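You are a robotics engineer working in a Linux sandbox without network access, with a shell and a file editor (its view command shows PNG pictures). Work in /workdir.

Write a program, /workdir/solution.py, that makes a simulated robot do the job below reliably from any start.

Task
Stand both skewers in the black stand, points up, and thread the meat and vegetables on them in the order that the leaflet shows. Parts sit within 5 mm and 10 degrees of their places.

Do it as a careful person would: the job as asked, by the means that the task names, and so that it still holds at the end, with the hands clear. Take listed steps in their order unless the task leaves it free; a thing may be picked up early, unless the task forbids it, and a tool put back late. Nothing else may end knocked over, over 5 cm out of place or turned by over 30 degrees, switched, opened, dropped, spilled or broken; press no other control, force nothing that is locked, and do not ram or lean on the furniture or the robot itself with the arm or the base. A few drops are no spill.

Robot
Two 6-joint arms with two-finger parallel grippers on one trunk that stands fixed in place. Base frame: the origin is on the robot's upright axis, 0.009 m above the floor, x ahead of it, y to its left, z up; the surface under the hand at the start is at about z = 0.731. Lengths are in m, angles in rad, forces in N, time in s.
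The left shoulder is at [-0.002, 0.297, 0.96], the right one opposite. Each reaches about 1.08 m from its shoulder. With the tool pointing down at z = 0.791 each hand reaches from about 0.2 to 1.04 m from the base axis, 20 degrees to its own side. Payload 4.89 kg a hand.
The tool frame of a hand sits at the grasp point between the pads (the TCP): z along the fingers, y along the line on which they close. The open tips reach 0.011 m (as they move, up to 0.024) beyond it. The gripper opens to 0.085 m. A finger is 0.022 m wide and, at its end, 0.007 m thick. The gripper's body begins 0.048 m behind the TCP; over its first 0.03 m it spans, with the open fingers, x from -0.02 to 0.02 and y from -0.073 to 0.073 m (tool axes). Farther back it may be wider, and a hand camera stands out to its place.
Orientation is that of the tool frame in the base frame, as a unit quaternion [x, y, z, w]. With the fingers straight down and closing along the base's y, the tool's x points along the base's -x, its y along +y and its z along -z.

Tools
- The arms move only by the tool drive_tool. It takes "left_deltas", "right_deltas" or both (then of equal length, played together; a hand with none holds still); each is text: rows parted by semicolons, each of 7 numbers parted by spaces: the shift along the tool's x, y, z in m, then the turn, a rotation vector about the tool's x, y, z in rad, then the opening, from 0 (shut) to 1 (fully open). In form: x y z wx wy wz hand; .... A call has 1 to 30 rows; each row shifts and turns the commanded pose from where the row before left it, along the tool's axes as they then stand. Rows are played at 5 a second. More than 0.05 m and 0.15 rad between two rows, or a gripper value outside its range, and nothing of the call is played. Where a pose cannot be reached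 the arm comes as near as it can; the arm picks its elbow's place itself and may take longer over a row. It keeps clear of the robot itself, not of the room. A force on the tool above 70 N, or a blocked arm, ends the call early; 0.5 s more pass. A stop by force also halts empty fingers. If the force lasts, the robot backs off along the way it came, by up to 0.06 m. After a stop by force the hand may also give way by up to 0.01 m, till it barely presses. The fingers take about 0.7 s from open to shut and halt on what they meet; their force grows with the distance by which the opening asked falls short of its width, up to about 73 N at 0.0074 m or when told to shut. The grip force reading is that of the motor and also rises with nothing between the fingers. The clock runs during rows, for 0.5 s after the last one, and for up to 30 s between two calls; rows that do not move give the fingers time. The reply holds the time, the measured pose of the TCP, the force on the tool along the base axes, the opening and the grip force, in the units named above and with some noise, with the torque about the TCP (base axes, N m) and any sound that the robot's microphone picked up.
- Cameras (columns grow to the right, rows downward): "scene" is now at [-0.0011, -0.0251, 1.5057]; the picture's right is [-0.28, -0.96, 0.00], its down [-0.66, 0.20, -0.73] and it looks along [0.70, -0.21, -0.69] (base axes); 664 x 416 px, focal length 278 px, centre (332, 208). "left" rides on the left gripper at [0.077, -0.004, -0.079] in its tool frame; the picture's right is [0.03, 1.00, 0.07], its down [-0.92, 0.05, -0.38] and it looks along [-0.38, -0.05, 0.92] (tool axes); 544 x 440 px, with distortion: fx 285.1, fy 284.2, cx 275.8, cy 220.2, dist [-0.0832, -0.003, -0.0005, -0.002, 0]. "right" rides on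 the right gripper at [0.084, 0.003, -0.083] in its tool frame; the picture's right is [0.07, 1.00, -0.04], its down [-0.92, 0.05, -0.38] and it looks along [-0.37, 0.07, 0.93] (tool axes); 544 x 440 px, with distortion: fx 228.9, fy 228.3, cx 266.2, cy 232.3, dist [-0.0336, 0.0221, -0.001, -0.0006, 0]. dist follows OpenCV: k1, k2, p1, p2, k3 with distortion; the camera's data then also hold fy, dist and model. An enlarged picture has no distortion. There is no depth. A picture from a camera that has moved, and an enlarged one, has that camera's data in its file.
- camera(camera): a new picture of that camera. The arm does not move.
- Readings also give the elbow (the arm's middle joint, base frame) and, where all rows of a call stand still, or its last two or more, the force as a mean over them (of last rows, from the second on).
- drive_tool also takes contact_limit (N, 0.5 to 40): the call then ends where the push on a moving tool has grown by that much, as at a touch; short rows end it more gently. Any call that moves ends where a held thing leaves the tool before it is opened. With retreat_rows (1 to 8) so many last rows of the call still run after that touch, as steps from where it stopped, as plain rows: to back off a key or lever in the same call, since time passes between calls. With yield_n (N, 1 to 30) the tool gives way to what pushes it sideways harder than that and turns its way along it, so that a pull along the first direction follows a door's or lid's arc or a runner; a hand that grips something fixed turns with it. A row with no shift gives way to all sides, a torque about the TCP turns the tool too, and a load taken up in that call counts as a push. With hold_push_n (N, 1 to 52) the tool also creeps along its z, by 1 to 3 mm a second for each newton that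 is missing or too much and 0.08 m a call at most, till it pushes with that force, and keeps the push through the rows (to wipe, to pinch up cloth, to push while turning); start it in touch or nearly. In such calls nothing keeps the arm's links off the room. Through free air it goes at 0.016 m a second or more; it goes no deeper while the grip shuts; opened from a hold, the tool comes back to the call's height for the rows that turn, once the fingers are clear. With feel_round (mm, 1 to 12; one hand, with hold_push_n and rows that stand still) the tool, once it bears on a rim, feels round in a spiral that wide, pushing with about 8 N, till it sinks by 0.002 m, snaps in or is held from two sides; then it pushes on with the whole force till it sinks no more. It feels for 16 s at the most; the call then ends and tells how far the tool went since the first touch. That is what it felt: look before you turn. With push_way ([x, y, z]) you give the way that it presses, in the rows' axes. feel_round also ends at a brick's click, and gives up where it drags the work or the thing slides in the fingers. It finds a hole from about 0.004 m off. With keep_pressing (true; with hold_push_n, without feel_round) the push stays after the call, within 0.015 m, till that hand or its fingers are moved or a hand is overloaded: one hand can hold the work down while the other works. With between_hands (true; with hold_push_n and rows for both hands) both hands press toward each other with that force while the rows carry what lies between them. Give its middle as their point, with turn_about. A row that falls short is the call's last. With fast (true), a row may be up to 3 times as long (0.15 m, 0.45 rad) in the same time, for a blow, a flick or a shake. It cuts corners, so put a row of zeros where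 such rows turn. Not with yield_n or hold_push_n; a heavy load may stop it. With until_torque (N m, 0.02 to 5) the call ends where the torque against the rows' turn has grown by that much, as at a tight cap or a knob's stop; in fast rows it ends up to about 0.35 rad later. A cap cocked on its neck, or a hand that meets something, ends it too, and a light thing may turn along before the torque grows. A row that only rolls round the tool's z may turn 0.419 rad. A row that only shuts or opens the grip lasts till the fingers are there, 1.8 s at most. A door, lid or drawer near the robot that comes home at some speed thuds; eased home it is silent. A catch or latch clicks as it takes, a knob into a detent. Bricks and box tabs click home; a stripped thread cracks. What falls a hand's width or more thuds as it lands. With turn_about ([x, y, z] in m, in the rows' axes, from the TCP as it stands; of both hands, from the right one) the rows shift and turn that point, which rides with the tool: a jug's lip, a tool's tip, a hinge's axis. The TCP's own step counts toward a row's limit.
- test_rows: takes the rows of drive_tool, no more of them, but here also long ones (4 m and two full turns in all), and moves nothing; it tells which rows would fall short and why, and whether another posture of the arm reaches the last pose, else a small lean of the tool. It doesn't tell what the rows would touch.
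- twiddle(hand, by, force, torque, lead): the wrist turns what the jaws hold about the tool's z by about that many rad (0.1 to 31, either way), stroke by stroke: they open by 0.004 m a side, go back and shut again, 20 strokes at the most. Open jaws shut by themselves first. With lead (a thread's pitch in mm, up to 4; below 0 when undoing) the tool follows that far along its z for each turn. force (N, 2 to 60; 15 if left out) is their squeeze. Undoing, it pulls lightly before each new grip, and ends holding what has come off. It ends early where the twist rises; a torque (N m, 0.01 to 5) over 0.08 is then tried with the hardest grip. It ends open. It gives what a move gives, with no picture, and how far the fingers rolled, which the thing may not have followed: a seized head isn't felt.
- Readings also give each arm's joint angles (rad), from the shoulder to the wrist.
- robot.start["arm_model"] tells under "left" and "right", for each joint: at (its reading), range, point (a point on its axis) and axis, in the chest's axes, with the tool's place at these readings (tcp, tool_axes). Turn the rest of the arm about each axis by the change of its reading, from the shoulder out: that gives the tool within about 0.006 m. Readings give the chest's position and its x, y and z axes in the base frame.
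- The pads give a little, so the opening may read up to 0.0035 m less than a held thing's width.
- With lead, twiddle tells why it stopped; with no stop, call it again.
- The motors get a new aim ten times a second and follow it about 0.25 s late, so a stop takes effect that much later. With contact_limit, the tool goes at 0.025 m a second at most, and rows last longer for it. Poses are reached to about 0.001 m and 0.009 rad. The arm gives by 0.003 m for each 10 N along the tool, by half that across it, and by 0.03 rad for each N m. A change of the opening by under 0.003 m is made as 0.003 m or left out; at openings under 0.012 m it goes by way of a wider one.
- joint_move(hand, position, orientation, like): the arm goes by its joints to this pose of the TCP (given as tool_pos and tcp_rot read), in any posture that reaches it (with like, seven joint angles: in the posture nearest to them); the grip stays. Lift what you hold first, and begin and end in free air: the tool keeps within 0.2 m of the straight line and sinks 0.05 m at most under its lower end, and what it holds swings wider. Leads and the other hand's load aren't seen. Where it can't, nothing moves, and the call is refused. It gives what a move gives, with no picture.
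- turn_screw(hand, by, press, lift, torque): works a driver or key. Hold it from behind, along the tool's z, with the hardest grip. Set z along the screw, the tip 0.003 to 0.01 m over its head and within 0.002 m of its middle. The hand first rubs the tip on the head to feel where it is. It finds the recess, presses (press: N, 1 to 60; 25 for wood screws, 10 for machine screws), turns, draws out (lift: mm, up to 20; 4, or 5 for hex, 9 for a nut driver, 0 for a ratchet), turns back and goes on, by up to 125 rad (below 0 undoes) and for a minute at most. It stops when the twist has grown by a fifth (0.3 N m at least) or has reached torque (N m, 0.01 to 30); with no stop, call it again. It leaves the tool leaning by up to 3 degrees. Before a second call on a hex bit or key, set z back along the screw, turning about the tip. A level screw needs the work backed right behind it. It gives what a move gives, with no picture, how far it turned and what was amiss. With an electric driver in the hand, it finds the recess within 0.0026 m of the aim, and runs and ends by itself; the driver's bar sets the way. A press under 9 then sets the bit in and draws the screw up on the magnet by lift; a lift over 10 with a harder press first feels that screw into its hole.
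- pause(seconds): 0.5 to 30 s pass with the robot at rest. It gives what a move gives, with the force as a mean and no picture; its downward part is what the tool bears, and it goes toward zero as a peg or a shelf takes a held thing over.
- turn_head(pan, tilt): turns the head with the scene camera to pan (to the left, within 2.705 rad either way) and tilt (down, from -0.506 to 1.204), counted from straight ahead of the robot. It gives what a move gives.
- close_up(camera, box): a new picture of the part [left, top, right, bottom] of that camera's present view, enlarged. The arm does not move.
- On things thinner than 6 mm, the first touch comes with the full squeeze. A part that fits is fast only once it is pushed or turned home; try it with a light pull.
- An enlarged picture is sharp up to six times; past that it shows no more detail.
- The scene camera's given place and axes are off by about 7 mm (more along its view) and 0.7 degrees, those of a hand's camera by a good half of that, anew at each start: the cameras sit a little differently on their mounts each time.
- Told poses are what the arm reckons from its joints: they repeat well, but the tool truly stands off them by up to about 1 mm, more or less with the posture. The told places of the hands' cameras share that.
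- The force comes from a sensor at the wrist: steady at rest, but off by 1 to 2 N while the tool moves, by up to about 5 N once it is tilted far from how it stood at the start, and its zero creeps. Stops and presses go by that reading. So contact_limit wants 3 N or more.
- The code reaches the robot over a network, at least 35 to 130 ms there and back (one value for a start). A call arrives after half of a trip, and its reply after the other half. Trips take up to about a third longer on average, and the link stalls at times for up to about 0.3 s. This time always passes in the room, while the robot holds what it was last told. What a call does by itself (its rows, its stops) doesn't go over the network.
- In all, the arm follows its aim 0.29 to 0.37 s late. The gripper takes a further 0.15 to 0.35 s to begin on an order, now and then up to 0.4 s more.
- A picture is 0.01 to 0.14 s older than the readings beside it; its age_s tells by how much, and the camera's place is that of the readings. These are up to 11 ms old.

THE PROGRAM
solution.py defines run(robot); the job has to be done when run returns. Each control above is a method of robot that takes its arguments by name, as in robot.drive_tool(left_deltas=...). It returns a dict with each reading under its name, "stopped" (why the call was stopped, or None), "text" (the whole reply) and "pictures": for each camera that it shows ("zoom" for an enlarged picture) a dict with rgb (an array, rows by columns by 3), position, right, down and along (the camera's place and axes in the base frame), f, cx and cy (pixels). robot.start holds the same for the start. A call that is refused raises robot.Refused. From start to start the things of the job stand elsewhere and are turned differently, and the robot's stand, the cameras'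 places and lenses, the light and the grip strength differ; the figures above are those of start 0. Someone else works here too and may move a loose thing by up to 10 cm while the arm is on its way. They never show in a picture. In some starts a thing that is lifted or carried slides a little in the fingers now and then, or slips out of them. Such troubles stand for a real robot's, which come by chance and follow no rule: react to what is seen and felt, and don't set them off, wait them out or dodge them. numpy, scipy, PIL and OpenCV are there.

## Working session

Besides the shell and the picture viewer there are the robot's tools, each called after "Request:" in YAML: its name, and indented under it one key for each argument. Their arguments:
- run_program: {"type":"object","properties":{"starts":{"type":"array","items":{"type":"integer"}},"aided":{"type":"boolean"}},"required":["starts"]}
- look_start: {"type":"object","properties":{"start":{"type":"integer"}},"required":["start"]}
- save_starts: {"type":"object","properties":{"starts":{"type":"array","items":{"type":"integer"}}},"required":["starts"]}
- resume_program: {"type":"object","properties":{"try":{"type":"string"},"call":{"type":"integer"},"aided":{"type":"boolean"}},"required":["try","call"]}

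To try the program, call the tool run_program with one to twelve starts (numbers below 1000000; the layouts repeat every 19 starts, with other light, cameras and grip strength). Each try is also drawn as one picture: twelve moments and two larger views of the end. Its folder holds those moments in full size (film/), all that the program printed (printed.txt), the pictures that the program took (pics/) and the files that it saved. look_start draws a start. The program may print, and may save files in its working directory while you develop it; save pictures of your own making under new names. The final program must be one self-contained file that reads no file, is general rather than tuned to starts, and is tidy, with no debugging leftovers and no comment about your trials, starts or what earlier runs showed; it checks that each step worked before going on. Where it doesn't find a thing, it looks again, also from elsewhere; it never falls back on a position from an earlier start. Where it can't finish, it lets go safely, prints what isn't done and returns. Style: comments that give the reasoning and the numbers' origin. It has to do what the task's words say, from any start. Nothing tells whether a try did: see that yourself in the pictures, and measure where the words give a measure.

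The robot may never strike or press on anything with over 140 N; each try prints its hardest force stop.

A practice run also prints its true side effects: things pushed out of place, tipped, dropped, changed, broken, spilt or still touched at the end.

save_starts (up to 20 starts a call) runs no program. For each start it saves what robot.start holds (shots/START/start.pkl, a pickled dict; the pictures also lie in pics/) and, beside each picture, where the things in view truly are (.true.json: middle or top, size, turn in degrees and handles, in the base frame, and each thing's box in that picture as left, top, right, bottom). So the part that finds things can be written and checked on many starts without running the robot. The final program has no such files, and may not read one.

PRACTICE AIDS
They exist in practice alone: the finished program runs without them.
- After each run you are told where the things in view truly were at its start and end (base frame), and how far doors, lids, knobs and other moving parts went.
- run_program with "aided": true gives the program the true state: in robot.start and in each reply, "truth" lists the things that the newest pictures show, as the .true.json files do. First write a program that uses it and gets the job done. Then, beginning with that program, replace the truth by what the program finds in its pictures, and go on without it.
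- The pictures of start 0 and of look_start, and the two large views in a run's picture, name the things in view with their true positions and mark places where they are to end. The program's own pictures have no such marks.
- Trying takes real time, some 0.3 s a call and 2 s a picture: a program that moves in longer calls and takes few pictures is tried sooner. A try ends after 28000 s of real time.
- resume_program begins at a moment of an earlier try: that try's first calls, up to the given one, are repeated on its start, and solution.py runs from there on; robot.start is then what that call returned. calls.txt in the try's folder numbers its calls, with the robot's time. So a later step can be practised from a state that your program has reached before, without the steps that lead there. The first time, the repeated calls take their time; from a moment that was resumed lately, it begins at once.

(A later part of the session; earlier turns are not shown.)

```bash
cd /workdir && cat dev/parts/30_calib.py dev/parts/40_fit.py dev/parts/50_find.py
```

```text
# ---------------------------------------------------------------- setting the cameras right

def matched_features(views):
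    """For each pair of views, the pixels at which both show the same detail."""
    sift = cv2.SIFT_create(1200, contrastThreshold=0.03, enable_precise_upscale=True)
    found = []
    for view in views:
        grey = cv2.normalize(cv2.cvtColor(view.rgb, cv2.COLOR_RGB2GRAY), None, 0, 255, cv2.NORM_MINMAX)
        keys, descriptors = sift.detectAndCompute(grey, None)
        if len(keys) > 20:
            found.append((view, np.array([key.pt for key in keys]), descriptors))
    pairs = []
    for (a, in_a, of_a), (b, in_b, of_b) in itertools.combinations(found, 2):
        links = np.array([(best.queryIdx, best.trainIdx) for best, other in cv2.BFMatcher().knnMatch(of_a, of_b, 2)
                          if best.distance < 0.8 * other.distance], int).reshape(-1, 2)
        if len(links) < 10 or np.linalg.norm(a.pose.p - b.pose.p) < 0.1:
            continue
        in_a, in_b = in_a[links[:, 0]], in_b[links[:, 1]]
        points, gaps = crossing(a, in_a, b, in_b)
        # Even as told, the cameras' rays meet within 30 mm, and they meet beyond the fingers.
        sound = (gaps < 0.03) & (a.pose.inverse()(points)[:, 2] > 0.2) & (b.pose.inverse()(points)[:, 2] > 0.2)
        if sound.sum() >= 10:
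            pairs.append((a, in_a[sound], b, in_b[sound]))
    return pairs


def crossing(a, in_a, b, in_b):
    """Where the rays of two views pass each other, and by how much they miss."""
    ray_a, ray_b, base = a.rays(in_a), b.rays(in_b), b.pose.p - a.pose.p
    normal = np.cross(ray_a, ray_b)
    along = (np.cross(base, ray_b) * normal).sum(-1) / ((normal ** 2).sum(-1) + 1e-12)
    return a.pose.p + along[..., None] * ray_a, np.abs(unit(normal) @ base)


def correct_cameras(views, pairs):
    """Shift and turn each camera on its mount so that the matched rays meet.

    The unknowns are six for each camera, and three for each view, since the tool stands
    off its told place. They are small, so the misses are linear in them.
    """
    cameras = list(dict.fromkeys(view.camera for view in views))
    doubt = np.concatenate([([7 * MM] * 3 + [0.7 * DEG] * 3) * len(cameras), [0.4 * MM] * 3 * len(views)])
    slopes, misses = [], []
    for a, in_a, b, in_b in pairs:
        ray_a, ray_b, base = a.rays(in_a), b.rays(in_b), b.pose.p - a.pose.p
        normal, lever_a, lever_b = np.cross(ray_a, ray_b), np.cross(ray_b, base), np.cross(base, ray_a)
        pixel = np.hypot(np.linalg.norm(lever_a, axis=1) / a.f, np.linalg.norm(lever_b, axis=1) / b.f)
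        slope = np.zeros((len(normal), len(doubt)))
        for view, by_shift, by_turn in ((a, -normal, np.cross(ray_a, lever_a)), (b, normal, np.cross(ray_b, lever_b))):
            own, shared = 6 * len(cameras) + 3 * views.index(view), 6 * cameras.index(view.camera)
            slope[:, shared:shared + 6] += np.hstack([by_shift @ view.pose.m, by_turn @ view.pose.m])
            slope[:, own:own + 3] = by_shift
        slopes.append(slope / pixel[:, None] * doubt)
        misses.append(normal @ base / pixel)
    slopes, misses = np.vstack(slopes), np.concatenate(misses)
    errors = np.zeros(len(doubt))
    for tolerance in np.geomspace(10, 0.4, 25):  # pixels; wrong matches fade out as it shrinks
        weighted = slopes.T / (1 + ((misses + slopes @ errors) / tolerance) ** 2) ** 2
        errors = np.linalg.solve(weighted @ slopes + np.eye(len(doubt)), -weighted @ misses)
    for camera, error in zip(cameras, (errors * doubt)[:6 * len(cameras)].reshape(-1, 6)):
        camera.error = camera.error @ Pose(error[:3], rot(error[3:]))
# ---------------------------------------------------------------- fitting shapes to pictures

def sample(image, pixels):
    """The image's values at a two-dimensional array of pixels."""
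    pixels = np.asarray(pixels, np.float32)
    return cv2.remap(image, pixels[..., 0], pixels[..., 1], cv2.INTER_LINEAR, borderMode=cv2.BORDER_REPLICATE)


def outline(view, points, count):
    """Evenly spread points on the outline of a convex body, and its outward normals in the picture."""
    pixels = view.pixels(points)
    hull = cv2.convexHull(pixels.astype(np.float32), returnPoints=False)[:, 0]
    hull = np.append(hull, hull[0])
    sides = np.diff(pixels[hull], axis=0)
    run = np.append(0, np.cumsum(np.linalg.norm(sides, axis=1)))
    where = np.interp(np.linspace(0, run[-1], count, endpoint=False), run, np.arange(len(hull)))
    side, part = where.astype(int), (where % 1)[:, None]
    return (1 - part) * points[hull[side]] + part * points[hull[side + 1]], unit(sides[side, ::-1] * [1, -1])


def edges_near(view, image, points, normals, reach):
    """How far out from each point the image falls most steeply, and by how much within 2 pixels."""
    scale, pixels = view.scale(points.mean(0)), view.pixels(points)
    half = max(int(2 * reach * scale), 4)
    offsets = np.arange(-half - 2, half + 3) / 2
    profiles = sample(image, pixels[:, None] + offsets[:, None] * normals[:, None])
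    falls = profiles[:, :-4] - profiles[:, 4:]
    best = np.argmax((falls * (1 - 0.5 * np.linspace(-1, 1, 2 * half + 1) ** 2))[:, 1:-1], axis=1) + 1
    before, peak, after = (falls[np.arange(len(best)), best + i] for i in (-1, 0, 1))
    fine = np.clip((after - before) / np.maximum(2 * (2 * peak - before - after), 1e-9), -1, 1)
    return (best + fine - half) / 2 / scale, np.maximum(peak, 0) * view.shows(pixels, 2)


def fit_outline(shape, pose, sights, free, reach):
    """Move a convex shape till its outline lies on the edges of the pictures.

    sights are pairs of a view and an image that is about 1 higher on the thing than around it;
    free tells which of the shifts and turns (base axes) may change; reach is how far off the
    pose may be. Gives the pose and the share of its outline in view that has an edge on it.
    """
    size = np.abs(shape).max()
    ways = np.diag([1, 1, 1] + [1 / size] * 3)[np.flatnonzero(free)]
    for span in [*np.geomspace(reach, 1.5 * MM, 6), 1.5 * MM]:
        slopes, gaps, trust, slack, shown = [], [], [], [], 0
        for view, image in sights:
            points, normals = outline(view, pose(shape), 72 if size < 0.05 else 160)
            shown += view.shows(view.pixels(points)).sum()
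            gap, fall = edges_near(view, image, points, normals, span)
            moved = points + MM * (ways[:, None, :3] + np.cross(ways[:, None, 3:], points - pose.p))
            scale = view.scale(pose.p)
            slopes.append(((view.pixels(moved) - view.pixels(points)) * normals).sum(-1).T / (scale * MM))
            gaps.append(gap)
            trust.append(np.clip((fall - 0.08) / 0.12, 0, 1))
            slack.append(np.full(len(gap), np.hypot(0.6 * MM, 0.6 / scale)))  # the food is a little lumpy
        slopes, gaps, trust, slack = map(np.concatenate, (slopes, gaps, trust, slack))
        step = np.zeros(len(ways))
        for tolerance in (span, span / 2, span / 3, span / 3):
            weighted = slopes.T * trust / (1 + ((gaps - slopes @ step) / tolerance) ** 2)
            step = np.linalg.solve(weighted @ slopes + 0.05 * np.eye(len(ways)), weighted @ gaps)
        move = step @ ways
        pose = Pose(pose.p + move[:3], rot(move[3:]) @ pose.m)
    return pose, float(trust @ np.exp(-0.5 * ((gaps - slopes @ step) / slack) ** 2)) / max(shown, 50)


def search_level(view, image, shape, z, turns, cell, count):
    """The likeliest poses of a convex shape at this height within reach, by the edges along its outline."""
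    grid = np.stack(np.meshgrid(*(np.arange(*span, cell) for span in WITHIN_REACH), z, indexing="ij"), -1)[:, :, 0]
    seen = view.shows(view.pixels(grid))
    if seen.sum() < 100:
        return []
    crop = np.ix_(seen.any(1), seen.any(0))
    grid, seen = grid[crop], seen[crop]
    middle = grid[seen].mean(0)
    flat = sample(cv2.GaussianBlur(image, (0, 0), 0.5 * cell * view.scale(middle)), view.pixels(grid))
    falls = -np.array(np.gradient(flat)) * seen
    pad = int(3 * np.abs(shape).max() / cell) + 2
    falls = np.pad(falls / (np.hypot(*falls) + 0.04), ((0, 0), (pad, pad), (pad, pad)))  # any clear edge counts 1
    scores = np.zeros((len(turns), *seen.shape), np.float32)
    for score, turn in zip(scores, turns):
        rim = view.on_level(view.pixels(outline(view, Pose(middle, turn)(shape), 32)[0]), z) - middle
        normals = unit(np.cross(np.roll(rim, -1, 0) - np.roll(rim, 1, 0), UP))
        normals = (normals * np.sign((normals * rim).sum()) / len(rim)).astype(np.float32)
        for (i, j), normal in zip(np.clip(np.rint(rim[:, :2] / cell).astype(int) + pad, 0, 2 * pad), normals):
            window = falls[:, i:i + seen.shape[0], j:j + seen.shape[1]]
            score += window[0] * normal[0] + window[1] * normal[1]
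    best = scores.max(0)
    peaks = np.argwhere((best == cv2.dilate(best, np.ones((9, 9)))) & (best > 0.25))
    peaks = sorted(map(tuple, peaks), key=lambda peak: -best[peak])[:count]
    return [Pose(grid[i, j], turns[scores[:, i, j].argmax()]) for i, j in peaks]


def spins(period, step):
    return [rot(UP * angle * DEG) for angle in np.arange(-period / 2, period / 2, step)]
# ---------------------------------------------------------------- finding the things

SLIDE, SLIDE_AND_SPIN = (1, 1, 0, 0, 0, 0), (1, 1, 0, 0, 0, 1)


def hue_and_saturation(rgb):
    chroma = rgb @ REDNESS + 1j * (rgb @ [0, 0.866, -0.866])
    return np.angle(chroma, deg=True), np.abs(chroma) / (rgb.sum(-1) + 0.05)


def find_plate(view, plate, z):
    """Poses that a flat thing may have, with x away from the robot, and how well each fits; the best first."""
    sight = view.sight(plate.tint)
    fits = [fit_outline(plate.shape, guess, [sight], SLIDE_AND_SPIN, 10 * MM)
            for guess in search_level(*sight, plate.shape, z, spins(180, 4), 5 * MM, 8)]
    return sorted(fits, key=lambda fit: -fit[1])


@dataclass(eq=False)
class Piece:
    kind: Kind
    pose: Pose
    score: float


def skin_match(view, kind, pose):
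    """1 if the colour just inside this outline is the kind's, falling to 0 outside its ranges."""
    rim = outline(view, pose(kind.shape), 48)[0] - pose.p
    colours = sample(view.colours, view.pixels(pose.p + 0.87 * rim[None]))[0]
    skin = np.median(colours[np.argsort(colours @ kind.tint)[24:]], 0)  # the other half may be a cut face
    outside = [(value - np.clip(value, *limits)) / width
               for value, limits, width in zip(hue_and_saturation(skin), (kind.hue, kind.saturation), (8, 0.05))]
    return float(np.exp(-np.sum(np.square(outside))))


def find_pieces(view, table):
    """Everything in this view that might be food."""
    found = []
    for kind in KINDS:
        sight, free = view.sight(kind.tint), SLIDE_AND_SPIN if kind.square else SLIDE
        z = table.z + LARGE_BOARD.top / 2 + kind.height / 2
        for guess in search_level(*sight, kind.shape, z, spins(90, 30 if kind.square else 90), 2.5 * MM, 14):
            guess.p = view.on_level(view.pixels(guess.p), table.ground(guess.p) + kind.height / 2)
            if skin_match(view, kind, guess) > 0.2:
                pose, fit = fit_outline(kind.shape, guess, [sight], free, 4 * MM)
                found.append(Piece(kind, pose, fit * skin_match(view, kind, pose)))
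    return found


def find_bore(view, kind, pose):
    """The way from a piece's middle to the mouth of its bore, and how clearly that shows (0 to 1)."""
    cell, line = 0.25 * MM, unit(view.pose.p - pose.p)
    plane = turn_onto(UP, line)[:, :2]
    steps = np.arange(-80, 81) * cell
    grid = np.stack(np.meshgrid(steps, steps), -1)
    mouth = kind.height / 2 - 1.5 * MM  # it shows where the rounded lip ends
    patch = sample(view.colours, view.pixels(pose.p + grid @ plane.T))
    radius = np.linalg.norm(grid, axis=-1)
    face = np.median(patch[radius < 11 * MM], 0)
    # The bore is darker than the face, or has another colour where one sees through it.
    odd = np.clip(np.max(face - patch, -1) / (0.4 * face.max()) + 2 * np.linalg.norm(unit(patch) - unit(face), axis=-1), 0, 1)
    near = radius[52:-52, 52:-52]
    disc, ring = near < 3.9 * MM, (near > 4.5 * MM) & (near < 7 * MM)
    response = cv2.filter2D(odd.astype(np.float32), -1, (disc / disc.sum() - ring / ring.sum()).astype(np.float32))
    response[radius > 0.95 * mouth] = 0
    peak = response > 0.9 * response.max()
    if not peak.any():
        return pose.axis, 0.0
    aside = plane @ grid[peak].mean(0) * (1 - mouth / np.linalg.norm(view.pose.p - pose.p))
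    return unit(aside + line * np.sqrt(mouth ** 2 - aside @ aside)), float(response.max())


def ridges(image, columns):
    """From 0 to 1, how much each pixel is lighter, or darker, than both of those so many columns aside."""
    rises = [image - np.roll(image, shift, axis=1) for shift in (-columns, columns)]
    ridge = np.maximum(np.maximum(np.minimum(*rises), -np.maximum(*rises)), 0)
    return ridge / (ridge + 0.2)


def slide_to_handle(view, skewer, reach):
    """Slide a skewer along itself to where steel, brass and steel follow each other; and that contrast."""
    toward = view.pose.p - skewer.p
    surface = HANDLE[2] * unit(toward - (toward @ skewer.axis) * skewer.axis)
    slides, run = np.arange(-reach, reach, 0.25 * MM), np.arange(-16, 163) * MM + MM / 2
    pixels = view.pixels(skewer.p + surface + (slides[:, None] + run)[..., None] * skewer.axis)
    colours = sample(view.colours, pixels)
    brass = np.clip(colours @ YELLOWNESS / (colours.sum(-1) + 0.1) / 0.2, 0, 1) * view.shows(pixels)
    handle = brass[:, (run > 0) & (run < 16 * MM)].mean(1)  # the guard may hide its upper half
    tang = brass[:, run < 0].mean(1)
    shaft = brass[:, run > GUARD[1]].reshape(len(slides), -1, 16).mean(2).max(1)  # its yellowest 16 mm
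    best = np.argmax(handle - tang - 0.3 * shaft)
    return skewer + slides[best] * skewer.axis, float(handle[best] - max(tang[best], shaft[best]))


def find_skewers(view, z):
    """Scores and rough poses of skewers that lie at this height: a bright line from a brass patch."""
    hue, saturation = hue_and_saturation(view.colours)
    scale = view.scale(view.on_level(np.array(view.rgb.shape[1::-1]) / 2, z))
    brass = np.float32(np.minimum(saturation, 0.36) * ((hue > 24) & (hue < 65) & (view.colours[..., 0] > 0.4)))
    brass = cv2.GaussianBlur(brass, (0, 0), min(4 * MM * scale, 20))
    seeds = np.argwhere((brass == cv2.dilate(brass, np.ones((15, 15)))) & (brass > 0.15))
    ways = np.array([level(angle * DEG) for angle in range(360)])
    along, across = np.arange(28, 165, 4) * MM, np.arange(-12, 13) * MM
    offsets = ways[:, None, None] * along[:, None] + np.cross(UP, ways)[:, None, None] * across[:, None, None]
    found = []
    for seed in sorted(seeds, key=lambda seed: -brass[tuple(seed)])[:12]:
        handle = view.on_level(seed[::-1], z)
        fan = sample(view.colours, view.pixels(handle + offsets.reshape(360, -1, 3))).reshape(offsets.shape)
        grey = np.clip(1.5 - 10 * hue_and_saturation(fan)[1], 0, 1)
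        blue = fan[..., 2]  # steel outshines the wood most in blue
        steel = ((ridges(blue, 4) + ridges(blue, 2)) * grey).mean(-1) * grey.mean(-1) * (np.abs(across) < 8.5 * MM)
        way, line = np.unravel_index(steel.argmax(), steel.shape)
        shoulder = handle + np.cross(UP, ways[way]) * across[line] - ways[way] * HANDLE[1] / 2
        skewer, contrast = slide_to_handle(view, Pose(shoulder, turn_onto(UP, ways[way])), 20 * MM)
        if steel.max() > 0.2 and contrast > 0.3:
            found.append((float(steel.max()) * contrast, skewer))
    return found


def close_sight(view, kind, place):
    """As View.sight, but with the onion's rings, glints and other gaps under 5 mm filled in."""
    size = 2 * int(2.5 * MM * view.scale(place)) + 1
    disc = cv2.getStructuringElement(cv2.MORPH_ELLIPSE, (size, size))
    return view, cv2.morphologyEx(view.sight(kind.tint)[1], cv2.MORPH_CLOSE, disc)


def measure_piece(views, kind, near):
    """A piece's whole pose from close views: its place from the outlines, its axis from the bore."""
    sights = [close_sight(view, kind, near) for view in views]

    def best_fit(place, turns, free, reach):
        return max((fit_outline(kind.shape, Pose(place, turn), sights, free, reach) for turn in turns),
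                   key=lambda fit: fit[1])

    faces = spins(90, 30 if kind.square else 90)
    pose, fit = best_fit(near, faces, (1, 1, 1, 0, 0, kind.square), 8 * MM)
    for _ in range(2):
        bores = [way * clear for way, clear in (find_bore(view, kind, pose) for view in views) if clear > 0.4]
        if not bores:  # no bore from above: it lies on its side
            lying = [spin @ rot(LEFT * np.pi / 2) for spin in spins(180, 22.5)]
            pose, fit = best_fit(pose.p, lying, (1, 1, 1, 0, 0, 1), 6 * MM)
            break
        lean = turn_onto(UP, np.sum(bores, 0))
        pose, fit = best_fit(pose.p, [lean @ face for face in faces], (1, 1, 1, 0, 0, kind.square), 3 * MM)
    return Piece(kind, pose, fit * skin_match(views[0], kind, pose))


def skewer_plane(view, skewer, reach, length):
    """The normal of the plane through the camera and a skewer, and how clearly the skewer shows.

    The brass handle gives its place. The shaft gives only its direction, as the glint on it is off its middle.
    """
    aside, cell = unit(np.cross(skewer.axis, view.pose.p - skewer.p)), 0.25 * MM
    across = np.arange(-reach - 11 * MM, reach + 11 * MM, cell)

    def strip(run):
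        return sample(view.colours, view.pixels(skewer(run[:, None] * UP)[:, None] + across[:, None] * aside))

    grip = np.arange(3, 18) * MM
    colours = cv2.GaussianBlur(strip(grip), (11, 1), 2)
    brass = np.clip(1 - 3 * colours[..., 2] / (colours.sum(-1) + 1e-3), 0, 1).mean(0)  # it has hardly any blue
    inner, outer = (int(edge / cell) for edge in (HANDLE[2] - MM, HANDLE[2] + MM))
    contrast = np.minimum(*(np.roll(brass, way * inner) - np.roll(brass, way * outer) for way in (-1, 1)))

    run = np.arange(SHAFT[0] + 12 * MM, length, 2 * MM)
    light = cv2.GaussianBlur(strip(run)[..., 2], (21, 1), MM / cell)
    ridge = ridges(light, 14)
    lines = np.array(list(itertools.product(np.flatnonzero(np.abs(across) < reach), repeat=2)))
    share = (run - grip.mean()) / (length - grip.mean())
    columns = np.rint(lines[:, :1] * (1 - share) + lines[:, 1:] * share).astype(int)
    about = np.arange(-6, 7)
    scores = ridge[np.arange(len(run)), columns].mean(1) + contrast[lines[:, :1] + about].max(1)
    first, last = across[lines[scores > 0.985 * scores.max()]].mean(0)
    near = lines[scores.argmax(), 0] + about
    middle = across[near[contrast[near].argmax()]]
    low = skewer(grip.mean() * UP) + middle * aside
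    high = skewer(length * UP) + (middle + last - first) * aside
    log('  plane', view.camera.name, middle / MM, (first - middle) / MM, (last - first) / MM, contrast[near].max(), scores.max())  #dbg
    return unit(np.cross(low - view.pose.p, high - view.pose.p)), float(scores.max())


def skewer_in_planes(skewer, points, normals):
    """The skewer, moved onto the line in which two planes meet."""
    normals = np.array(normals)
    axis = unit(np.cross(*normals))
    shift = np.linalg.lstsq(normals, ((np.array(points) - skewer.p) * normals).sum(1), rcond=None)[0]
    return Pose(skewer.p + shift, turn_onto(skewer.axis, axis * np.sign(axis @ skewer.axis)) @ skewer.m)
```

```bash
cd /workdir && cat dev/parts/60_table.py dev/parts/70_plan.py
```

```text
# ---------------------------------------------------------------- what is on the table

@dataclass(eq=False)
class Block:
    """An upright prism under this pose: a rectangle with the half sizes core, grown by a radius."""
    pose: Pose
    radius: float
    core: tuple = (0, 0)

    def beside(self, points):
        beyond = np.abs(self.pose.inverse()(points)[..., :2]) - self.core
        return np.linalg.norm(np.maximum(beyond, 0), axis=-1) - self.radius


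def hand_balls(opening):
    """Rows of x, y, z (tool axes) and radius of balls that cover the gripper and its camera."""
    half = opening / 2 / MM
    tip = 24 - 57 + np.sqrt(57 ** 2 - (half - 5) ** 2)  # the fingers swing on 57 mm links
    finger = [(x, half + 3.5, tip - back, 3.5) for x in (-9, 0, 9) for back in (2, 10, 19, 28, 37)]
    finger += [(0, half + 5, tip - 28, 11), (0, half + 10, tip - 48, 15), (0, 54, -60, 20), (0, 22, -62, 21)]
    body = [(0, 0, -z, 42) for z in (100, 135, 170, 205)] + [(80, 0, -98, 27), (-42, 0, -100, 24)]
    return MM * np.vstack([finger, np.multiply(finger, [1, -1, 1, 1]), body])


class Table:
    """Where the things were last seen, and how far the job has come."""
    LEAFLET_LEAN, LEAFLET_TOP = 30 * DEG, 0.27

    def __init__(self):
        self.z = 0.731  # as the task gives it, until it is measured
        self.plates = {}
        self.leaflet_feet = (WITHIN_REACH[1], [WITHIN_REACH[0][1]] * 2)  # x as a function of y
        self.skewers = []  # those that still lie
        self.pieces = []   # every guess, so one place may be listed as several kinds
        self.stacks = {}   # for each socket that holds a skewer, the pieces on it

    def socket(self, side):
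        return self.plates[STAND](SOCKETS[side])

    def seat(self, side):
        """Where the next piece comes to rest."""
        return self.socket(side) + UP * (GUARD[1] + sum(kind.height for kind in self.stacks[side]))

    def plate_blocks(self):
        return [Block(pose + UP * plate.top, plate.corner, plate.core) for plate, pose in self.plates.items()]

    def ground(self, place):
        return max([self.z] + [block.pose.p[2] for block in self.plate_blocks() if block.beside(place) < 0])

    def settled(self, piece):
        """A measured piece made to lie exactly on its surface, which is known better than it was seen."""
        kind, pose = piece.kind, piece.pose
        if angle_between(pose.axis, UP) < 9 * DEG:  # on a board's edge a piece leans by twice that or more
            pose = Pose(pose.p, turn_onto(pose.axis, UP) @ pose.m)
        foot = pose(kind.shape)[:, 2].min()
        drop = min((foot - self.ground(pose.p + kind.radius * level(angle)) for angle in np.arange(8) * np.pi / 4), key=abs)
        return Piece(kind, pose + -drop * UP if abs(drop) < 7 * MM else pose, piece.score)

    def before_leaflets(self, points):
        x, y, z = np.moveaxis(points, -1, 0)
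        return (np.interp(y, *self.leaflet_feet) - x) * np.cos(self.LEAFLET_LEAN) + (z - self.z) * np.sin(self.LEAFLET_LEAN)

    def trace_leaflets(self, pairs):
        """Find the leaflets' lower edge from the details of their print that two views share."""
        found = [points[gaps < 1.5 * MM] for points, gaps in itertools.starmap(crossing, pairs)]
        x, y, z = np.vstack(found).T
        feet = x - (z - self.z) * np.tan(self.LEAFLET_LEAN)
        printed = (z > self.z + 0.05) & (z < self.z + self.LEAFLET_TOP) & (feet < WITHIN_REACH[0][1] + 0.1)
        stations = np.arange(*WITHIN_REACH[1], 0.01)
        line = []
        for station in stations:
            gaps = np.where(printed, np.abs(y - station), np.inf)
            nearest = np.argsort(gaps)[:40]
            line.append(np.median(feet[nearest]) if gaps[nearest[10]] < 0.1 else WITHIN_REACH[0][1] + 0.1)
        self.leaflet_feet = (stations, line)

    def in_sight(self, view, place):
        """Whether a place on the table is in this view, with no food on a skewer in front of it."""
        if not view.shows(view.pixels(place), 0.02 * view.scale(place)):
            return False
        for side in self.stacks:
            column = view.pixels(np.linspace(self.socket(side), self.seat(side), 20))
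            if np.linalg.norm(column - view.pixels(place), axis=1).min() < 0.032 * view.scale(self.seat(side)):
                return False
        return True

    def note_plates(self, view, plates):
        """Take each plate's best fit that lies on the open table; the large board comes before the small."""
        for plate in plates:
            self.plates.pop(plate, None)
        for plate in plates:
            for pose, fit in find_plate(view, plate, self.z):
                if fit > 0.3 and self.ground(pose.p) == self.z and self.before_leaflets(pose.p) > 0.03:
                    self.plates[plate] = pose
                    break

    def note_loose_things(self, views):
        """What these views cannot show is remembered."""
        self.skewers = []
        if len(self.stacks) < len(SOCKETS):
            found = [guess for view in views for guess in find_skewers(view, self.z + SKEWER_ON_REST)
                     if self.in_sight(view, guess[1].p)]
            for score, skewer in sorted(found, key=lambda guess: -guess[0]):
                # The rest's wood can pass for brass, and a shaft that crosses it for another skewer.
                twice = any(apart(other.inverse()(skewer([UP * GUARD[1], UP * 0.12])), UP).max() < 12 * MM
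                            for other in self.skewers)
                if not twice and self.before_leaflets(at_height(skewer.p, self.z)) > 0:
                    log('skewer seen', score, skewer.p, skewer.axis)  #dbg
                    self.skewers.append(skewer)
        self.pieces = [piece for piece in self.pieces if not any(self.in_sight(view, piece.pose.p) for view in views)]
        self.pieces += [piece for view in views for piece in find_pieces(view, self)
                        if piece.score > 0.25 and self.in_sight(view, piece.pose.p) and self.before_leaflets(piece.pose.p) > 0.015]

    def blocks(self, but=None):
        """All that the hand has to keep off, but for the piece, skewer or socket that it works on."""
        blocks = self.plate_blocks() + [Block(Pose(self.z * UP), np.inf)]
        if REST in self.plates:  # its two bars
            blocks += [Block(self.plates[REST] @ Pose(MM * np.array([0, y, 31])), 6 * MM, (45 * MM, 0)) for y in (-73, 73)]
        for side in range(len(SOCKETS)):
            blocks.append(Block(Pose(self.socket(side)), 12 * MM))
            if side in self.stacks and side != but:
                blocks += [Block(Pose(self.seat(side)), AUBERGINE.radius + 2 * MM),
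                           Block(Pose(self.socket(side) + UP * SHAFT[1]), SHAFT[2] + 4 * MM)]
        for skewer in self.skewers:
            if not (isinstance(but, Pose) and apart(skewer.p, but.p) < 0.025):
                blocks += [Block(Pose(skewer(UP * (low + high) / 2) + UP * radius, rot(UP * bearing(skewer.axis))),
                                 MM, ((high - low) / 2, radius)) for low, high, radius in (TANG, HANDLE, GUARD, SHAFT)]
        for piece in self.pieces:
            if piece.score > 0.42 and not (isinstance(but, Piece) and apart(piece.pose.p, but.pose.p) < 0.022):
                blocks.append(Block(Pose(piece.pose.p + UP * (piece.kind.height / 2 + 2 * MM)), piece.kind.radius + MM))
        return blocks

    def room(self, arm, pose, opening, blocks):
        """The least gap around the hand and the wrist. Heights are known better, so gaps above count fourfold."""
        balls = hand_balls(opening)
        points = np.vstack([pose(balls[:, :3]), arm.posture(pose)[1]])
        radii = np.append(balls[:, 3], [0.062] * 4)
        gaps = [np.maximum(self.before_leaflets(points), points[:, 2] - self.z - self.LEAFLET_TOP) - radii]
        for block in blocks:
            above = points[:, 2] - block.pose.p[2]
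            direct = np.hypot(np.maximum(block.beside(points), 0), np.maximum(above, 0))
            gaps.append(np.maximum(direct - radii, 4 * (above - radii)))
        return np.min(gaps)
# ---------------------------------------------------------------- choosing how to hold things

# At this tilt a skewer passes in front of the hand's camera, and the wrist stays 40 mm over the table.
FOOD_TILT = 49 * DEG
PAD_CORNER = MM * np.array([-9, 0, 21])  # 2.5 mm inside the pads' lowest corner at that tilt
PAD_MIDDLE = MM * np.array([-3, 0, 15])  # a shaft through here runs across the whole pad
SHAFT_GRIP = GUARD[1] + 24 * MM          # the pads just clear the guard
TRAVEL = 0.34                            # over the table: the skewers' points, a held piece, and 0.05 of sinking
ROOMY = 8 * MM


@dataclass(eq=False)
class Visit:
    """A pose of the hand among the things, reached straight down from a gate above them."""
    arm: Arm
    pose: Pose
    gate: Pose
    opening: float
    cost: float


def cheapest(visits):
    return min(filter(None, visits), key=lambda visit: visit.cost, default=None)


def visit(table, arm, pose, opening, blocks, cost=0.0, height=TRAVEL):
    """The visit to this pose, dearer where it is tight or far; None if it cannot be made."""
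    if not arm.posture(pose):
        return None
    room = table.room(arm, pose, opening, blocks)
    if room < 1.5 * MM:
        return None
    inward = unit(at_height(arm.base - pose.p, 0))
    for drawn_in in (0, 0.04):
        gate = Pose(at_height(pose.p, table.z + height) + drawn_in * inward, pose.m)
        # The pose has to stay in reach when a last look shifts it a little.
        spare = [Pose(pose.p - 5 * MM * inward, rot(UP * turn * DEG) @ pose.m) for turn in (-2, 2)]
        if arm.reaches(gate, pose, *spare):
            slant = [Pose(p, pose.m) for p in np.linspace(pose.p, gate.p, 5)] if drawn_in else []
            if all(arm.posture(step) and table.room(arm, step, opening, blocks) > 1.5 * MM for step in slant):
                stretch = max(0.9 - arm.posture(gate)[0][3], 0)
                return Visit(arm, pose, gate, opening, cost + max(ROOMY - room, 0) / MM + 5 * stretch + 50 * drawn_in)
    return None


def width_between_pads(piece, axes):
    shape = piece.kind.shape
    return piece.kind.girth + np.ptp(piece.pose(shape) @ axes[:, 1]) - np.ptp(shape[:, 0])


def holds_on_piece(table, arm, piece, tilts=(FOOD_TILT,)):
    """Visits that put the pads on a piece's sides, the hand at these tilts against its bore."""
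    kind, blocks = piece.kind, table.blocks(but=piece)
    for flip, tilt, degrees in itertools.product((0, np.pi), tilts, range(0, 360, 10)):
        frame = piece.pose @ Pose(np.zeros(3), rot(AHEAD * flip))
        axes = frame.m @ hand_axes(degrees * DEG, tilt)
        if axes[2, 2] > -0.6 or abs(axes[2, 1]) > 0.45:
            continue
        # A square piece taken across its corners may turn and come loose.
        askew = abs((degrees + 45) % 90 - 45) / 4 * kind.square + 12 * abs(axes[2, 1])
        sideways = 1.5 * (1 - unit(piece.pose.p - arm.base) @ axes[:, 2])
        for higher, play in itertools.product((0, 4 * MM, 9 * MM), (14 * MM, 8 * MM)):
            pose = pose_with(axes, PAD_CORNER, frame(UP * (5 * MM + higher - kind.height / 2)))
            cost = askew + sideways + 20 * higher / kind.height + (14 * MM - play) / (4 * MM)
            found = visit(table, arm, pose, width_between_pads(piece, axes) + play, blocks, cost)
            yield found
            if not arm.posture(pose) or found and found.cost < cost + 1.5:
                break


def upright_grip(tool, piece):
    """A piece's pose in the tool's frame, its z taken as the end of the bore that is nearer the camera."""
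    grip = tool.inverse() @ piece
    return grip if grip.axis[2] < 0 else Pose(grip.p, grip.m @ rot(AHEAD * np.pi))


def way_onto_skewer(table, arm, side, kind, grip):
    """The visit that sets a held piece on its seat; grip is the piece's pose in the tool's frame."""
    blocks, normal = table.blocks(but=side), bearing(table.plates[STAND].m[:, 0])
    tilted = rot(-UP * bearing(grip.m[2])) @ grip.m.T
    return cheapest(visit(table, arm, pose_with(rot(UP * (normal + degrees * DEG)) @ tilted, grip.p,
                                                table.seat(side) + UP * kind.height / 2),
                          kind.girth + 14 * MM, blocks, abs(degrees) / 15) for degrees in range(-80, 81, 5))


def hold_on_skewer(table, arm, skewer):
    """The visit that takes a lying skewer by its shaft, the fingers slanting toward the handle.

    At 45 degrees to the shaft, the hand is as steep when the skewer stands as when it lies.
    """
    axes = hand_axes(bearing(-skewer.axis), 45 * DEG - np.arcsin(skewer.axis[2]) / 2)
    return visit(table, arm, pose_with(axes, PAD_MIDDLE, skewer(UP * SHAFT_GRIP)), 24 * MM, table.blocks(but=skewer))


def way_into_socket(table, arm, side, grip):
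    """The visit that seats a held skewer. The hand comes from the side, so the head sees the other way across."""
    blocks = table.blocks(but=side)
    tilted = rot(-UP * bearing(grip.m[2])) @ grip.m.T
    return cheapest(visit(table, arm, pose_with(rot(UP * (bearing(table.socket(side)) - arm.side * degrees * DEG)) @ tilted,
                                                grip.p, table.socket(side)),
                          34 * MM, blocks, abs(degrees - 80) / 10, TRAVEL + 0.06) for degrees in range(35, 100, 5))
```

```bash
cd /workdir && cat dev/parts/80_cook.py; cat dev/wrap.py; cat dev/build.py
```

```text
# ---------------------------------------------------------------- doing the job

# The views for setting a hand's camera right. They see the same place with different parts of the
# picture and rolled both ways, which tells a shift of the camera from a turn. In degrees: heading,
# tilt and roll of the line of sight, how far the camera is turned from it, and then the distance.
SETTING_VIEWS = ((-30, 55, 0, 30, 20, 0.7), (0, 40, -70, -30, 20, 0.38), (0, 40, -70, 30, -25, 0.38),
                 (-30, 40, -140, -30, 20, 0.45), (30, 25, -140, -30, -25, 0.38), (30, 55, 0, -30, 20, 0.7),
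                 (0, 40, 70, 30, 20, 0.38), (0, 40, 70, -30, -25, 0.38), (-30, 25, 140, 30, -25, 0.38))
CAMERA_PITCH = 22 * DEG
GENTLE_GRIP = 1.2  # N; four times a piece's weight
TOUCH = 0.4
TRIES = 6


class Cook:
    def __init__(self, robot):
        self.robot = robot
        self.arms = [Arm(robot, "right"), Arm(robot, "left")]
        self.head = Camera(robot, "scene")
        self.table = Table()
        self.mistaken = []  # kinds and places at which a close look found something else

    # ---- looking about

    def park(self, arm):
        """Up, and out of the head's view and the other arm's way."""
        if arm.aim.p[2] < self.table.z + TRAVEL - 0.01:
            arm.move(Pose(at_height(arm.aim.p, self.table.z + TRAVEL), arm.aim.m))
        home = Pose(np.array([0.4, 0.55, 1.1] if arm.side > 0 else [0.32, -0.8, 1.1]), hand_axes(0, 0, 0))
        if apart(arm.aim.p, home.p) > 0.01:
            arm.swing(home)

    def locate_stand(self, view):
        stand, fit = next(iter(find_plate(view, STAND, self.table.z)), (None, 0))
        log('stand', fit)  #dbg
        if fit < 0.4:
            raise Setback("the stand is not in sight")
        self.table.plates[STAND] = stand

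    def stand_as_seen(self, view):
        """The stand's pose by one view; taken with things in the same view, that camera's error cancels."""
        stand, fit = fit_outline(STAND.shape, self.table.plates[STAND], [view.sight(STAND.tint)], SLIDE_AND_SPIN, 8 * MM)
        log('stand by', view.camera.name, fit, (stand.p - self.table.plates[STAND].p) / MM)  #dbg
        if fit < 0.3:
            raise Setback("the stand is not where it was")
        return stand

    def setting_views(self, arm):
        target = self.table.plates[STAND].p + [0.15, 0.12 * arm.side, 0.09]  # between stand and leaflets
        for heading, tilt, roll, aside, down, distance in SETTING_VIEWS:
            sight = hand_axes(bearing(target - arm.base) - arm.side * heading * DEG, tilt * DEG, -arm.side * roll * DEG)
            axes = sight @ rot(AHEAD * arm.side * aside * DEG) @ rot(LEFT * (CAMERA_PITCH + down * DEG))
            pose = pose_with(axes, arm.camera.mount.p, target - distance * sight[:, 2])
            with contextlib.suppress(Setback):  # some may be out of reach; the others suffice
                arm.swing(pose)
                arm.move(pose)  # so that it stands quite still
                yield arm.camera.look(target, 0.2)
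        self.park(arm)

    def get_ready(self):
        """Set the cameras right, and measure the table's height and where the leaflets stand."""
        table = self.table
        for arm in self.arms:
            self.park(arm)
        self.robot.turn_head(pan=-0.2, tilt=0.75)
        self.locate_stand(self.head.look([0.8, -0.2, table.z], 1))
        stand = table.plates[STAND]
        views = [self.head.look(stand.p - 0.08 * AHEAD, 0.2), self.head.look(stand.p + [0.17, 0, 0.13], 0.28)]
        hand_views = [view for arm in self.arms for view in self.setting_views(arm)]
        pairs = matched_features(views + hand_views)
        correct_cameras(views + hand_views, pairs)
        self.locate_stand(views[0])
        sights = [view.sight(STAND.tint) for view in hand_views]
        table.plates[STAND], fit = fit_outline(STAND.shape, table.plates[STAND], sights, (1, 1, 1, 0, 0, 1), 25 * MM)
        table.z = table.plates[STAND].p[2]
        log('ready', fit, table.plates[STAND].p, len(pairs), [c.error.p / MM for c in (self.head, *(a.camera for a in self.arms))], truth=('stand', table.plates[STAND].p + UP * 0.018))  #dbg
        table.trace_leaflets(pairs)

    def survey(self):
        """Look over the whole table, since things may have been moved."""
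        table = self.table
        for arm in self.arms:
            self.park(arm)
        wide = self.head.look([0.8, -0.2, table.z], 0.38)
        parts = [self.head.look([0.8, y, table.z], 0.2) for y in (0.25, -0.2, -0.65)]
        self.locate_stand(wide)
        table.note_plates(wide, (REST, LARGE_BOARD, SMALL_BOARD))
        table.note_loose_things(parts)
        keep('survey', wide=wide, parts=parts, table=table, stack=self.head.look(table.plates[STAND].p + 0.1 * UP, 0.13))  #dbg

    # ---- reaching down and letting go

    def lower(self, arm, pose, step=2 * MM):
        """Go on till the hand is there or touches; tells how far short it ended."""
        arm.drive(pose, step=step, contact_limit=3.5)
        return np.linalg.norm(arm.aim.p - pose.p)

    def let_go(self, arm, way):
        """Open, draw the fingers back from the shaft, and rise to the gate."""
        arm.jaws(way.opening)
        back = -15 * MM * arm.aim.axis
        arm.move(arm.aim + back, step=8 * MM)
        arm.move(Pose(way.gate.p + back, arm.aim.m))

    # ---- skewers

    def stand_skewer(self, side):
        table = self.table
        plans = []
        for skewer, arm in itertools.product(table.skewers, self.arms):
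            hold = hold_on_skewer(table, arm, skewer)
            way = hold and way_into_socket(table, arm, side, hold.pose.inverse() @ skewer)
            if way:
                plans.append((hold.cost + way.cost, skewer, hold))
        if not plans:
            raise Setback("no skewer can be taken")
        _, skewer, hold = min(plans, key=lambda plan: plan[0])
        grip = self.take_skewer(hold, skewer)
        self.deliver(hold, lambda: self.insert(hold.arm, side, grip))

    def take_skewer(self, hold, skewer):
        """Pick it up; gives its pose in the tool's frame."""
        arm = hold.arm
        across = unit(np.cross(skewer.axis, UP))
        arm.swing(hold.gate + 0.22 * across * np.sign(across @ (arm.base - skewer.p)))
        arm.jaws(hold.opening)
        views = [arm.camera.look(skewer(UP * 0.06), 0.11)]
        arm.move(hold.gate)
        arm.move(hold.pose + 0.07 * UP, rest=1)
        views.append(arm.camera.look(skewer(UP * 0.04), 0.085))
        normals, fits = zip(*(skewer_plane(view, skewer, 12 * MM, 0.12) for view in views))
        keep('take_skewer', views=views, skewer=skewer)  #dbg
        skewer = skewer_in_planes(skewer, [view.pose.p for view in views], normals)
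        skewer, contrast = slide_to_handle(views[1], skewer, 12 * MM)
        log('skewer', fits, contrast, skewer.axis, truth=('steel', skewer(UP * 0.086)))  #dbg
        hold = hold_on_skewer(self.table, arm, skewer)
        if contrast < 0.3 or not hold:
            raise Setback("the skewer is not where it was")
        arm.move(hold.pose + 25 * MM * UP)
        short = self.lower(arm, hold.pose, 4 * MM)
        if short > 4 * MM:
            raise Setback("the fingers met something beside the skewer")
        arm.jaws(0)
        log('shut', short, arm.width, arm.squeeze, arm.force)  #dbg
        grip = arm.pose.inverse() @ skewer
        self.check_shaft(arm)
        arm.move(arm.aim + 0.04 * UP, step=0.01)
        arm.move(hold.gate + 0.06 * UP)
        return grip

    def check_shaft(self, arm):
        if not 2.5 * MM < arm.width < 6.5 * MM:
            raise Setback("the skewer is not in the hand")

    def insert(self, arm, side, grip):
        table = self.table
        way = way_into_socket(table, arm, side, grip)
        if not way:
            raise Setback("the socket is out of reach")
        hover = UP * (12 * MM - TANG[0])
        arm.swing(way.gate)
        arm.move(way.pose + hover, rest=2)
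        self.check_shaft(arm)
        near = arm.camera.look(table.plates[STAND].p, 0.13)
        table.plates[STAND] = self.stand_as_seen(near)
        socket = table.socket(side)
        # The pads keep the shaft in the hand's middle plane; the head sees where it is in that plane.
        view = self.head.look(table.plates[STAND].p + 0.1 * UP, 0.14)
        error = self.stand_as_seen(view)(SOCKETS[side]) - socket
        normal, fit = skewer_plane(view, arm.pose @ grip + error, 8 * MM, 0.19)
        held = skewer_in_planes(arm.pose @ grip, [arm.pose.p, view.pose.p - error], [arm.pose.m[:, 1], normal])
        keep('insert', near=near, view=view, held=held, guess=arm.pose @ grip, stand=table.plates[STAND], side=side, tool=arm.pose)  #dbg
        log('held', fit, (held.p - arm.pose(grip.p)) / MM, held.axis, truth=('steel', held(UP * 0.086)))  #dbg
        seated = pose_with(turn_onto(held.axis, UP) @ arm.aim.m, arm.aim.inverse()(held.p), socket)
        arm.move(seated + UP * (4 * MM - TANG[0]), rest=1)
        self.lower(arm, seated + -5 * MM * UP)
        depth = (arm.pose.p - seated.p)[2]
        log('inserted', depth / MM, arm.force)  #dbg
        if abs(depth) > 4 * MM:
            raise Setback("the skewer did not go into its socket")
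        self.let_go(arm, way)
        table.stacks[side] = []

    # ---- food

    def plan_for(self, piece, side):
        """The best hold from which a piece can go straight onto this skewer."""
        holds = []
        for arm in self.arms:
            hold = cheapest(holds_on_piece(self.table, arm, piece))
            way = hold and way_onto_skewer(self.table, arm, side, piece.kind, upright_grip(hold.pose, piece.pose))
            if way:
                hold.cost += way.cost
                holds.append(hold)
        return cheapest(holds)

    def thread_next(self, side):
        kind = RECIPES[side][len(self.table.stacks[side])]
        guesses = [piece for piece in self.table.pieces if piece.kind is kind]
        if not guesses:
            raise Setback(f"no {kind.name} is in sight")
        guess = max(guesses, key=lambda piece: piece.score - 0.3 * sum(
            wrong is kind and apart(place, piece.pose.p) < 0.02 for wrong, place in self.mistaken))
        piece = self.inspect(guess, side)
        hold = self.plan_for(piece, side)
        if not hold:
            raise Setback(f"the {kind.name} cannot be taken")
        grip = self.take_piece(hold, piece)
        self.deliver(hold, lambda: self.thread(hold.arm, side, kind, grip))

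    def inspect(self, guess, side):
        """Measure a piece from two places above it."""
        kind, place = guess.kind, guess.pose.p
        hold = self.plan_for(guess, side)
        if not hold:
            raise Setback(f"the {kind.name} cannot be taken")
        arm = hold.arm
        arm.swing(hold.gate + -0.16 * level(bearing(hold.gate.axis)))
        arm.jaws(0.075)
        views = [arm.camera.look(place, 0.06)]
        arm.swing(hold.gate)
        arm.move(hold.gate)
        views.append(arm.camera.look(place, 0.06))
        piece = measure_piece(views, kind, place)
        keep('inspect', views=views, guess=guess, piece=piece)  #dbg
        log('inspect', kind.name, guess.score, piece.score, piece.pose.axis, truth=(kind.name, piece.pose.p))  #dbg
        if piece.score < 0.5:
            self.mistaken.append((kind, place))
            raise Setback(f"no {kind.name} is where one seemed to be")
        return self.table.settled(piece)

    def pinch(self, arm, width):
        """Close on soft food by feel.

        A millimetre under its width the jaws press with 20 N and crush it. So the opening shrinks
        by tenths; as the jaws take no step under 3 mm, each try begins from farther out.
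        """
        opening, wanted = width + 1.3 * MM, 0.4 + arm.strength / 36
        while opening > width - 4 * MM:
            arm.jaws(opening, rest=0)
            squeeze = arm.feel()
            log('  pinch', (opening - width) / MM, (arm.width - width) / MM, squeeze)  #dbg
            if squeeze >= wanted:
                log('pinched', (opening - width) / MM, (arm.width - width) / MM, squeeze)  #dbg
                return
            if squeeze < TOUCH:
                opening -= 0.12 * MM
            else:  # a very soft piece never pushes back with the whole force
                opening, wanted = opening - 0.03 * MM, wanted * 0.985
            arm.jaws(width + 8 * MM, rest=0)
        raise Setback("the fingers closed on nothing")

    def take_piece(self, hold, piece):
        """Pick it up; gives its pose in the tool's frame."""
        arm, kind = hold.arm, piece.kind
        for other in self.arms:
            if other is not arm:
                self.park(other)
        arm.swing(hold.gate)
        arm.opening = hold.opening
        arm.move(hold.pose + 0.05 * UP, rest=1)
        view = arm.camera.look(piece.pose.p, 0.045)
        pose, fit = fit_outline(kind.shape, piece.pose, [close_sight(view, kind, piece.pose.p)], SLIDE, 6 * MM)
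        log('last look', arm.name, hold.cost, bearing(hold.pose.axis) / DEG, fit, (pose.p - piece.pose.p) / MM, truth=(kind.name, pose.p))  #dbg
        if fit < 0.35:
            raise Setback(f"the {kind.name} is not where it was")
        target = hold.pose + (pose.p - piece.pose.p)
        down = unit(np.cross(np.cross(UP, target.m[:, 1]), target.m[:, 1]))  # as nearly as the pads' plane allows
        arm.move(target + -0.04 * down)
        if self.lower(arm, target, 3 * MM) > 3 * MM:
            raise Setback(f"the fingers met something beside the {kind.name}")
        self.pinch(arm, width_between_pads(piece, target.m))
        grip = upright_grip(arm.pose, pose)
        grip.p[1] = 0  # the pads have pushed it into the middle
        keep('taken', before=view, view=arm.camera.look(arm.pose(grip.p), 0.04), tool=arm.pose, grip=grip, kind=kind.name)  #dbg
        arm.move(arm.aim + 0.04 * UP, step=0.01)
        arm.move(hold.gate)
        return grip

    def thread(self, arm, side, kind, grip):
        table = self.table
        way = way_onto_skewer(table, arm, side, kind, grip)
        if not way:
            raise Setback("the skewer is out of reach")
        aside = way.gate + 0.15 * unit(at_height(arm.base - way.gate.p, 0))
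        arm.swing(aside)
        arm.move(aside)
        keep('carried', view=arm.camera.look(arm.pose(grip.p), 0.04), tool=arm.pose, grip=grip, kind=kind.name)  #dbg
        far = arm.camera.look(table.plates[STAND].p, 0.14)
        table.plates[STAND] = self.stand_as_seen(far)
        point = table.socket(side) + UP * SHAFT[1]
        arm.swing(way.gate)
        arm.move(pose_with(way.pose.m, grip.p, point + UP * (kind.height / 2 + 15 * MM)), rest=2)
        held = arm.pose @ grip
        view = arm.camera.look(held.p, 0.04)
        keep('hover', far=far, view=view, tool=arm.pose, grip=grip, kind=kind.name, point=point)  #dbg
        mouth, clear = find_bore(view, kind, held)
        shift = at_height((mouth - held.axis) * (kind.height / 2 - 1.5 * MM), 0)
        log('in hand', clear, shift / MM, arm.squeeze, truth=(kind.name, held.p + shift))  #dbg
        if clear < 0.4:
            raise Setback(f"the {kind.name} is not in the hand")
        seated = arm.aim + (table.seat(side) + UP * kind.height / 2 - held.p - shift)
        rise = point - table.seat(side)
        arm.move(seated + (rise + 6 * MM * UP), rest=1)
        if self.lower(arm, seated + (rise - kind.height * UP)) > 0:
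            log('missed', (arm.pose.p - seated.p - rise) / MM, arm.force)  #dbg
            raise Setback(f"the point missed the {kind.name}'s bore")
        if not self.lower(arm, seated + 7 * MM * UP, 5 * MM):
            self.lower(arm, seated + -2 * MM * UP, MM)
        log('seated', (arm.pose.p - seated.p) / MM, arm.force, arm.squeeze)  #dbg
        self.let_go(arm, way)
        table.stacks[side].append(kind)
        keep('after', view=arm.camera.look(table.seat(side), 0.05), kind=kind.name, seat=table.seat(side))  #dbg

    def deliver(self, hold, step):
        arm = hold.arm
        try:
            step()
        except Setback:
            arm.move(Pose(at_height(arm.aim.p, self.table.z + TRAVEL + 0.03), arm.aim.m), rest=3)
            if arm.feel() > TOUCH and arm.width > 2.5 * MM:
                arm.swing(hold.gate)
                arm.move(hold.pose + 0.05 * UP)
                self.lower(arm, hold.pose)
                self.let_go(arm, hold)
            raise

    def work(self):
        self.get_ready()
        stacks, setbacks = self.table.stacks, collections.Counter()
        while True:
            self.survey()
            steps = sorted((len(stacks[side]) if side in stacks else -1, side) for side in (0, 1))
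            steps = [step for step in steps if step[0] < 5 and setbacks[step] < 3]
            if not steps:
                return
            layer, side = steps[0]
            try:
                (self.stand_skewer if layer < 0 else self.thread_next)(side)
            except Setback as setback:
                log('! SETBACK', layer, side, setback)  #dbg
                setbacks[layer, side] += 1
                for arm in self.arms:
                    arm.jaws(min(arm.width + 8 * MM, arm.FULLY_OPEN))


def run(robot):
    Cook(robot).work()
# ======== dev wrapper
import pickle, time, traceback
np.set_printoptions(precision=3, suppress=True, linewidth=200)
_S = dict(t=0, truth=[], kept=[], seen=[], out=None, tools={})
def _fmt(v):
    if isinstance(v, (float, np.floating)): return '%.3g' % v
    if isinstance(v, np.ndarray): return str(v.round(1 if np.abs(v).max() > 1.5 else 3))
    if isinstance(v, (list, tuple)): return '(' + ' '.join(map(_fmt, v)) + ')'
    return str(v)
def log(*a, truth=None):
    s = ''
    if truth:
        c = [t for t in _S['truth'] if truth[0] in t['name']]
        if c:
            t = min(c, key=lambda t: np.linalg.norm(truth[1] - t['centre'])); s = '| err %s tilt %s' % (((truth[1] - t['centre']) / MM).round(1), t.get('tilt'))
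    line = ' '.join(['%6.1f' % _S['t'], *map(_fmt, a), s])
    if _S['out'] is None: _S['out'] = open('log.txt', 'w')
    print(line, file=_S['out'], flush=True)
    if str(a[0]).startswith('!'): print(line[:110])
def _plain(v):
    if isinstance(v, View): return dict(_='view', rgb=cv2.imencode('.png', v.rgb)[1], p=v.pose.p, m=v.pose.m, f=v.f, c=v.centre, cam=v.camera.name, truth=getattr(v, 'truth', None))
    if isinstance(v, Pose): return dict(_='pose', p=v.p.copy(), m=v.m.copy())
    if isinstance(v, Piece): return dict(_='piece', kind=v.kind.name, pose=_plain(v.pose), score=v.score)
    if isinstance(v, Table): return dict(_='table', z=v.z, plates=[_plain(v.plates.get(p)) for p in (STAND, REST, LARGE_BOARD, SMALL_BOARD)], feet=v.leaflet_feet, skewers=_plain(getattr(v, 'skewers', [])), pieces=_plain(v.pieces), stacks={k: len(s) for k, s in v.stacks.items()})
    if isinstance(v, (list, tuple)): return [_plain(x) for x in v]
    return v
def keep(tag, **k): _S['kept'].append(dict(tag=tag, t=_S['t'], **{n: _plain(v) for n, v in k.items()}))
_init = View.__init__
def _init2(self, *a): _init(self, *a); self.truth = _S['truth']
View.__init__ = _init2
_run = run
def _fault(robot, name, k): pass
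def run(robot):
    trace = []
    class Spy:
        start = robot.start; Refused = robot.Refused
        def __getattr__(s, name):
            def call(**k):
                _fault(robot, name, k)
                r = getattr(robot, name)(**k)
                _S['t'] = r.get('time_s', _S['t'])
                if name in ('close_up', 'camera'): _S['truth'] = r.get('truth') or []
                trace.append(dict(call=name, t=_S['t'], args=k, **{n: v for n, v in r.items() if n not in ('pictures', 'text')}))
                extra = [l[:130] for l in r['text'].split('\n') if l and not l.startswith(('left', 'right', 'chest', 'head', 'time')) and 'changed by as much' not in l]
                if extra and name != 'close_up': log('   >', name, *extra)
                return r
            return call
    t0 = time.time()
    try: _run(Spy())
    except Exception: print(traceback.format_exc()[-700:])
    log('! end; real', time.time() - t0, 'cpu', time.process_time())
    pickle.dump(_S['kept'], open('kept.pkl', 'wb'))
    pickle.dump(trace, open('trace.pkl', 'wb'))
import glob,sys
src='\n\n'.join(open(f).read() for f in sorted(glob.glob('/workdir/dev/parts/*.py')))
open('/workdir/dev/main.py','w').write(src+'\n\ndef log(*a,**k): pass\ndef keep(*a,**k): pass\n')
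if 'final' in sys.argv: open('/workdir/solution.py','w').write(''.join(l for l in src.splitlines(True) if '#dbg' not in l))
if 'dev' in sys.argv: open('/workdir/solution.py','w').write(src+'\n\n'+open('/workdir/dev/wrap.py').read())
```

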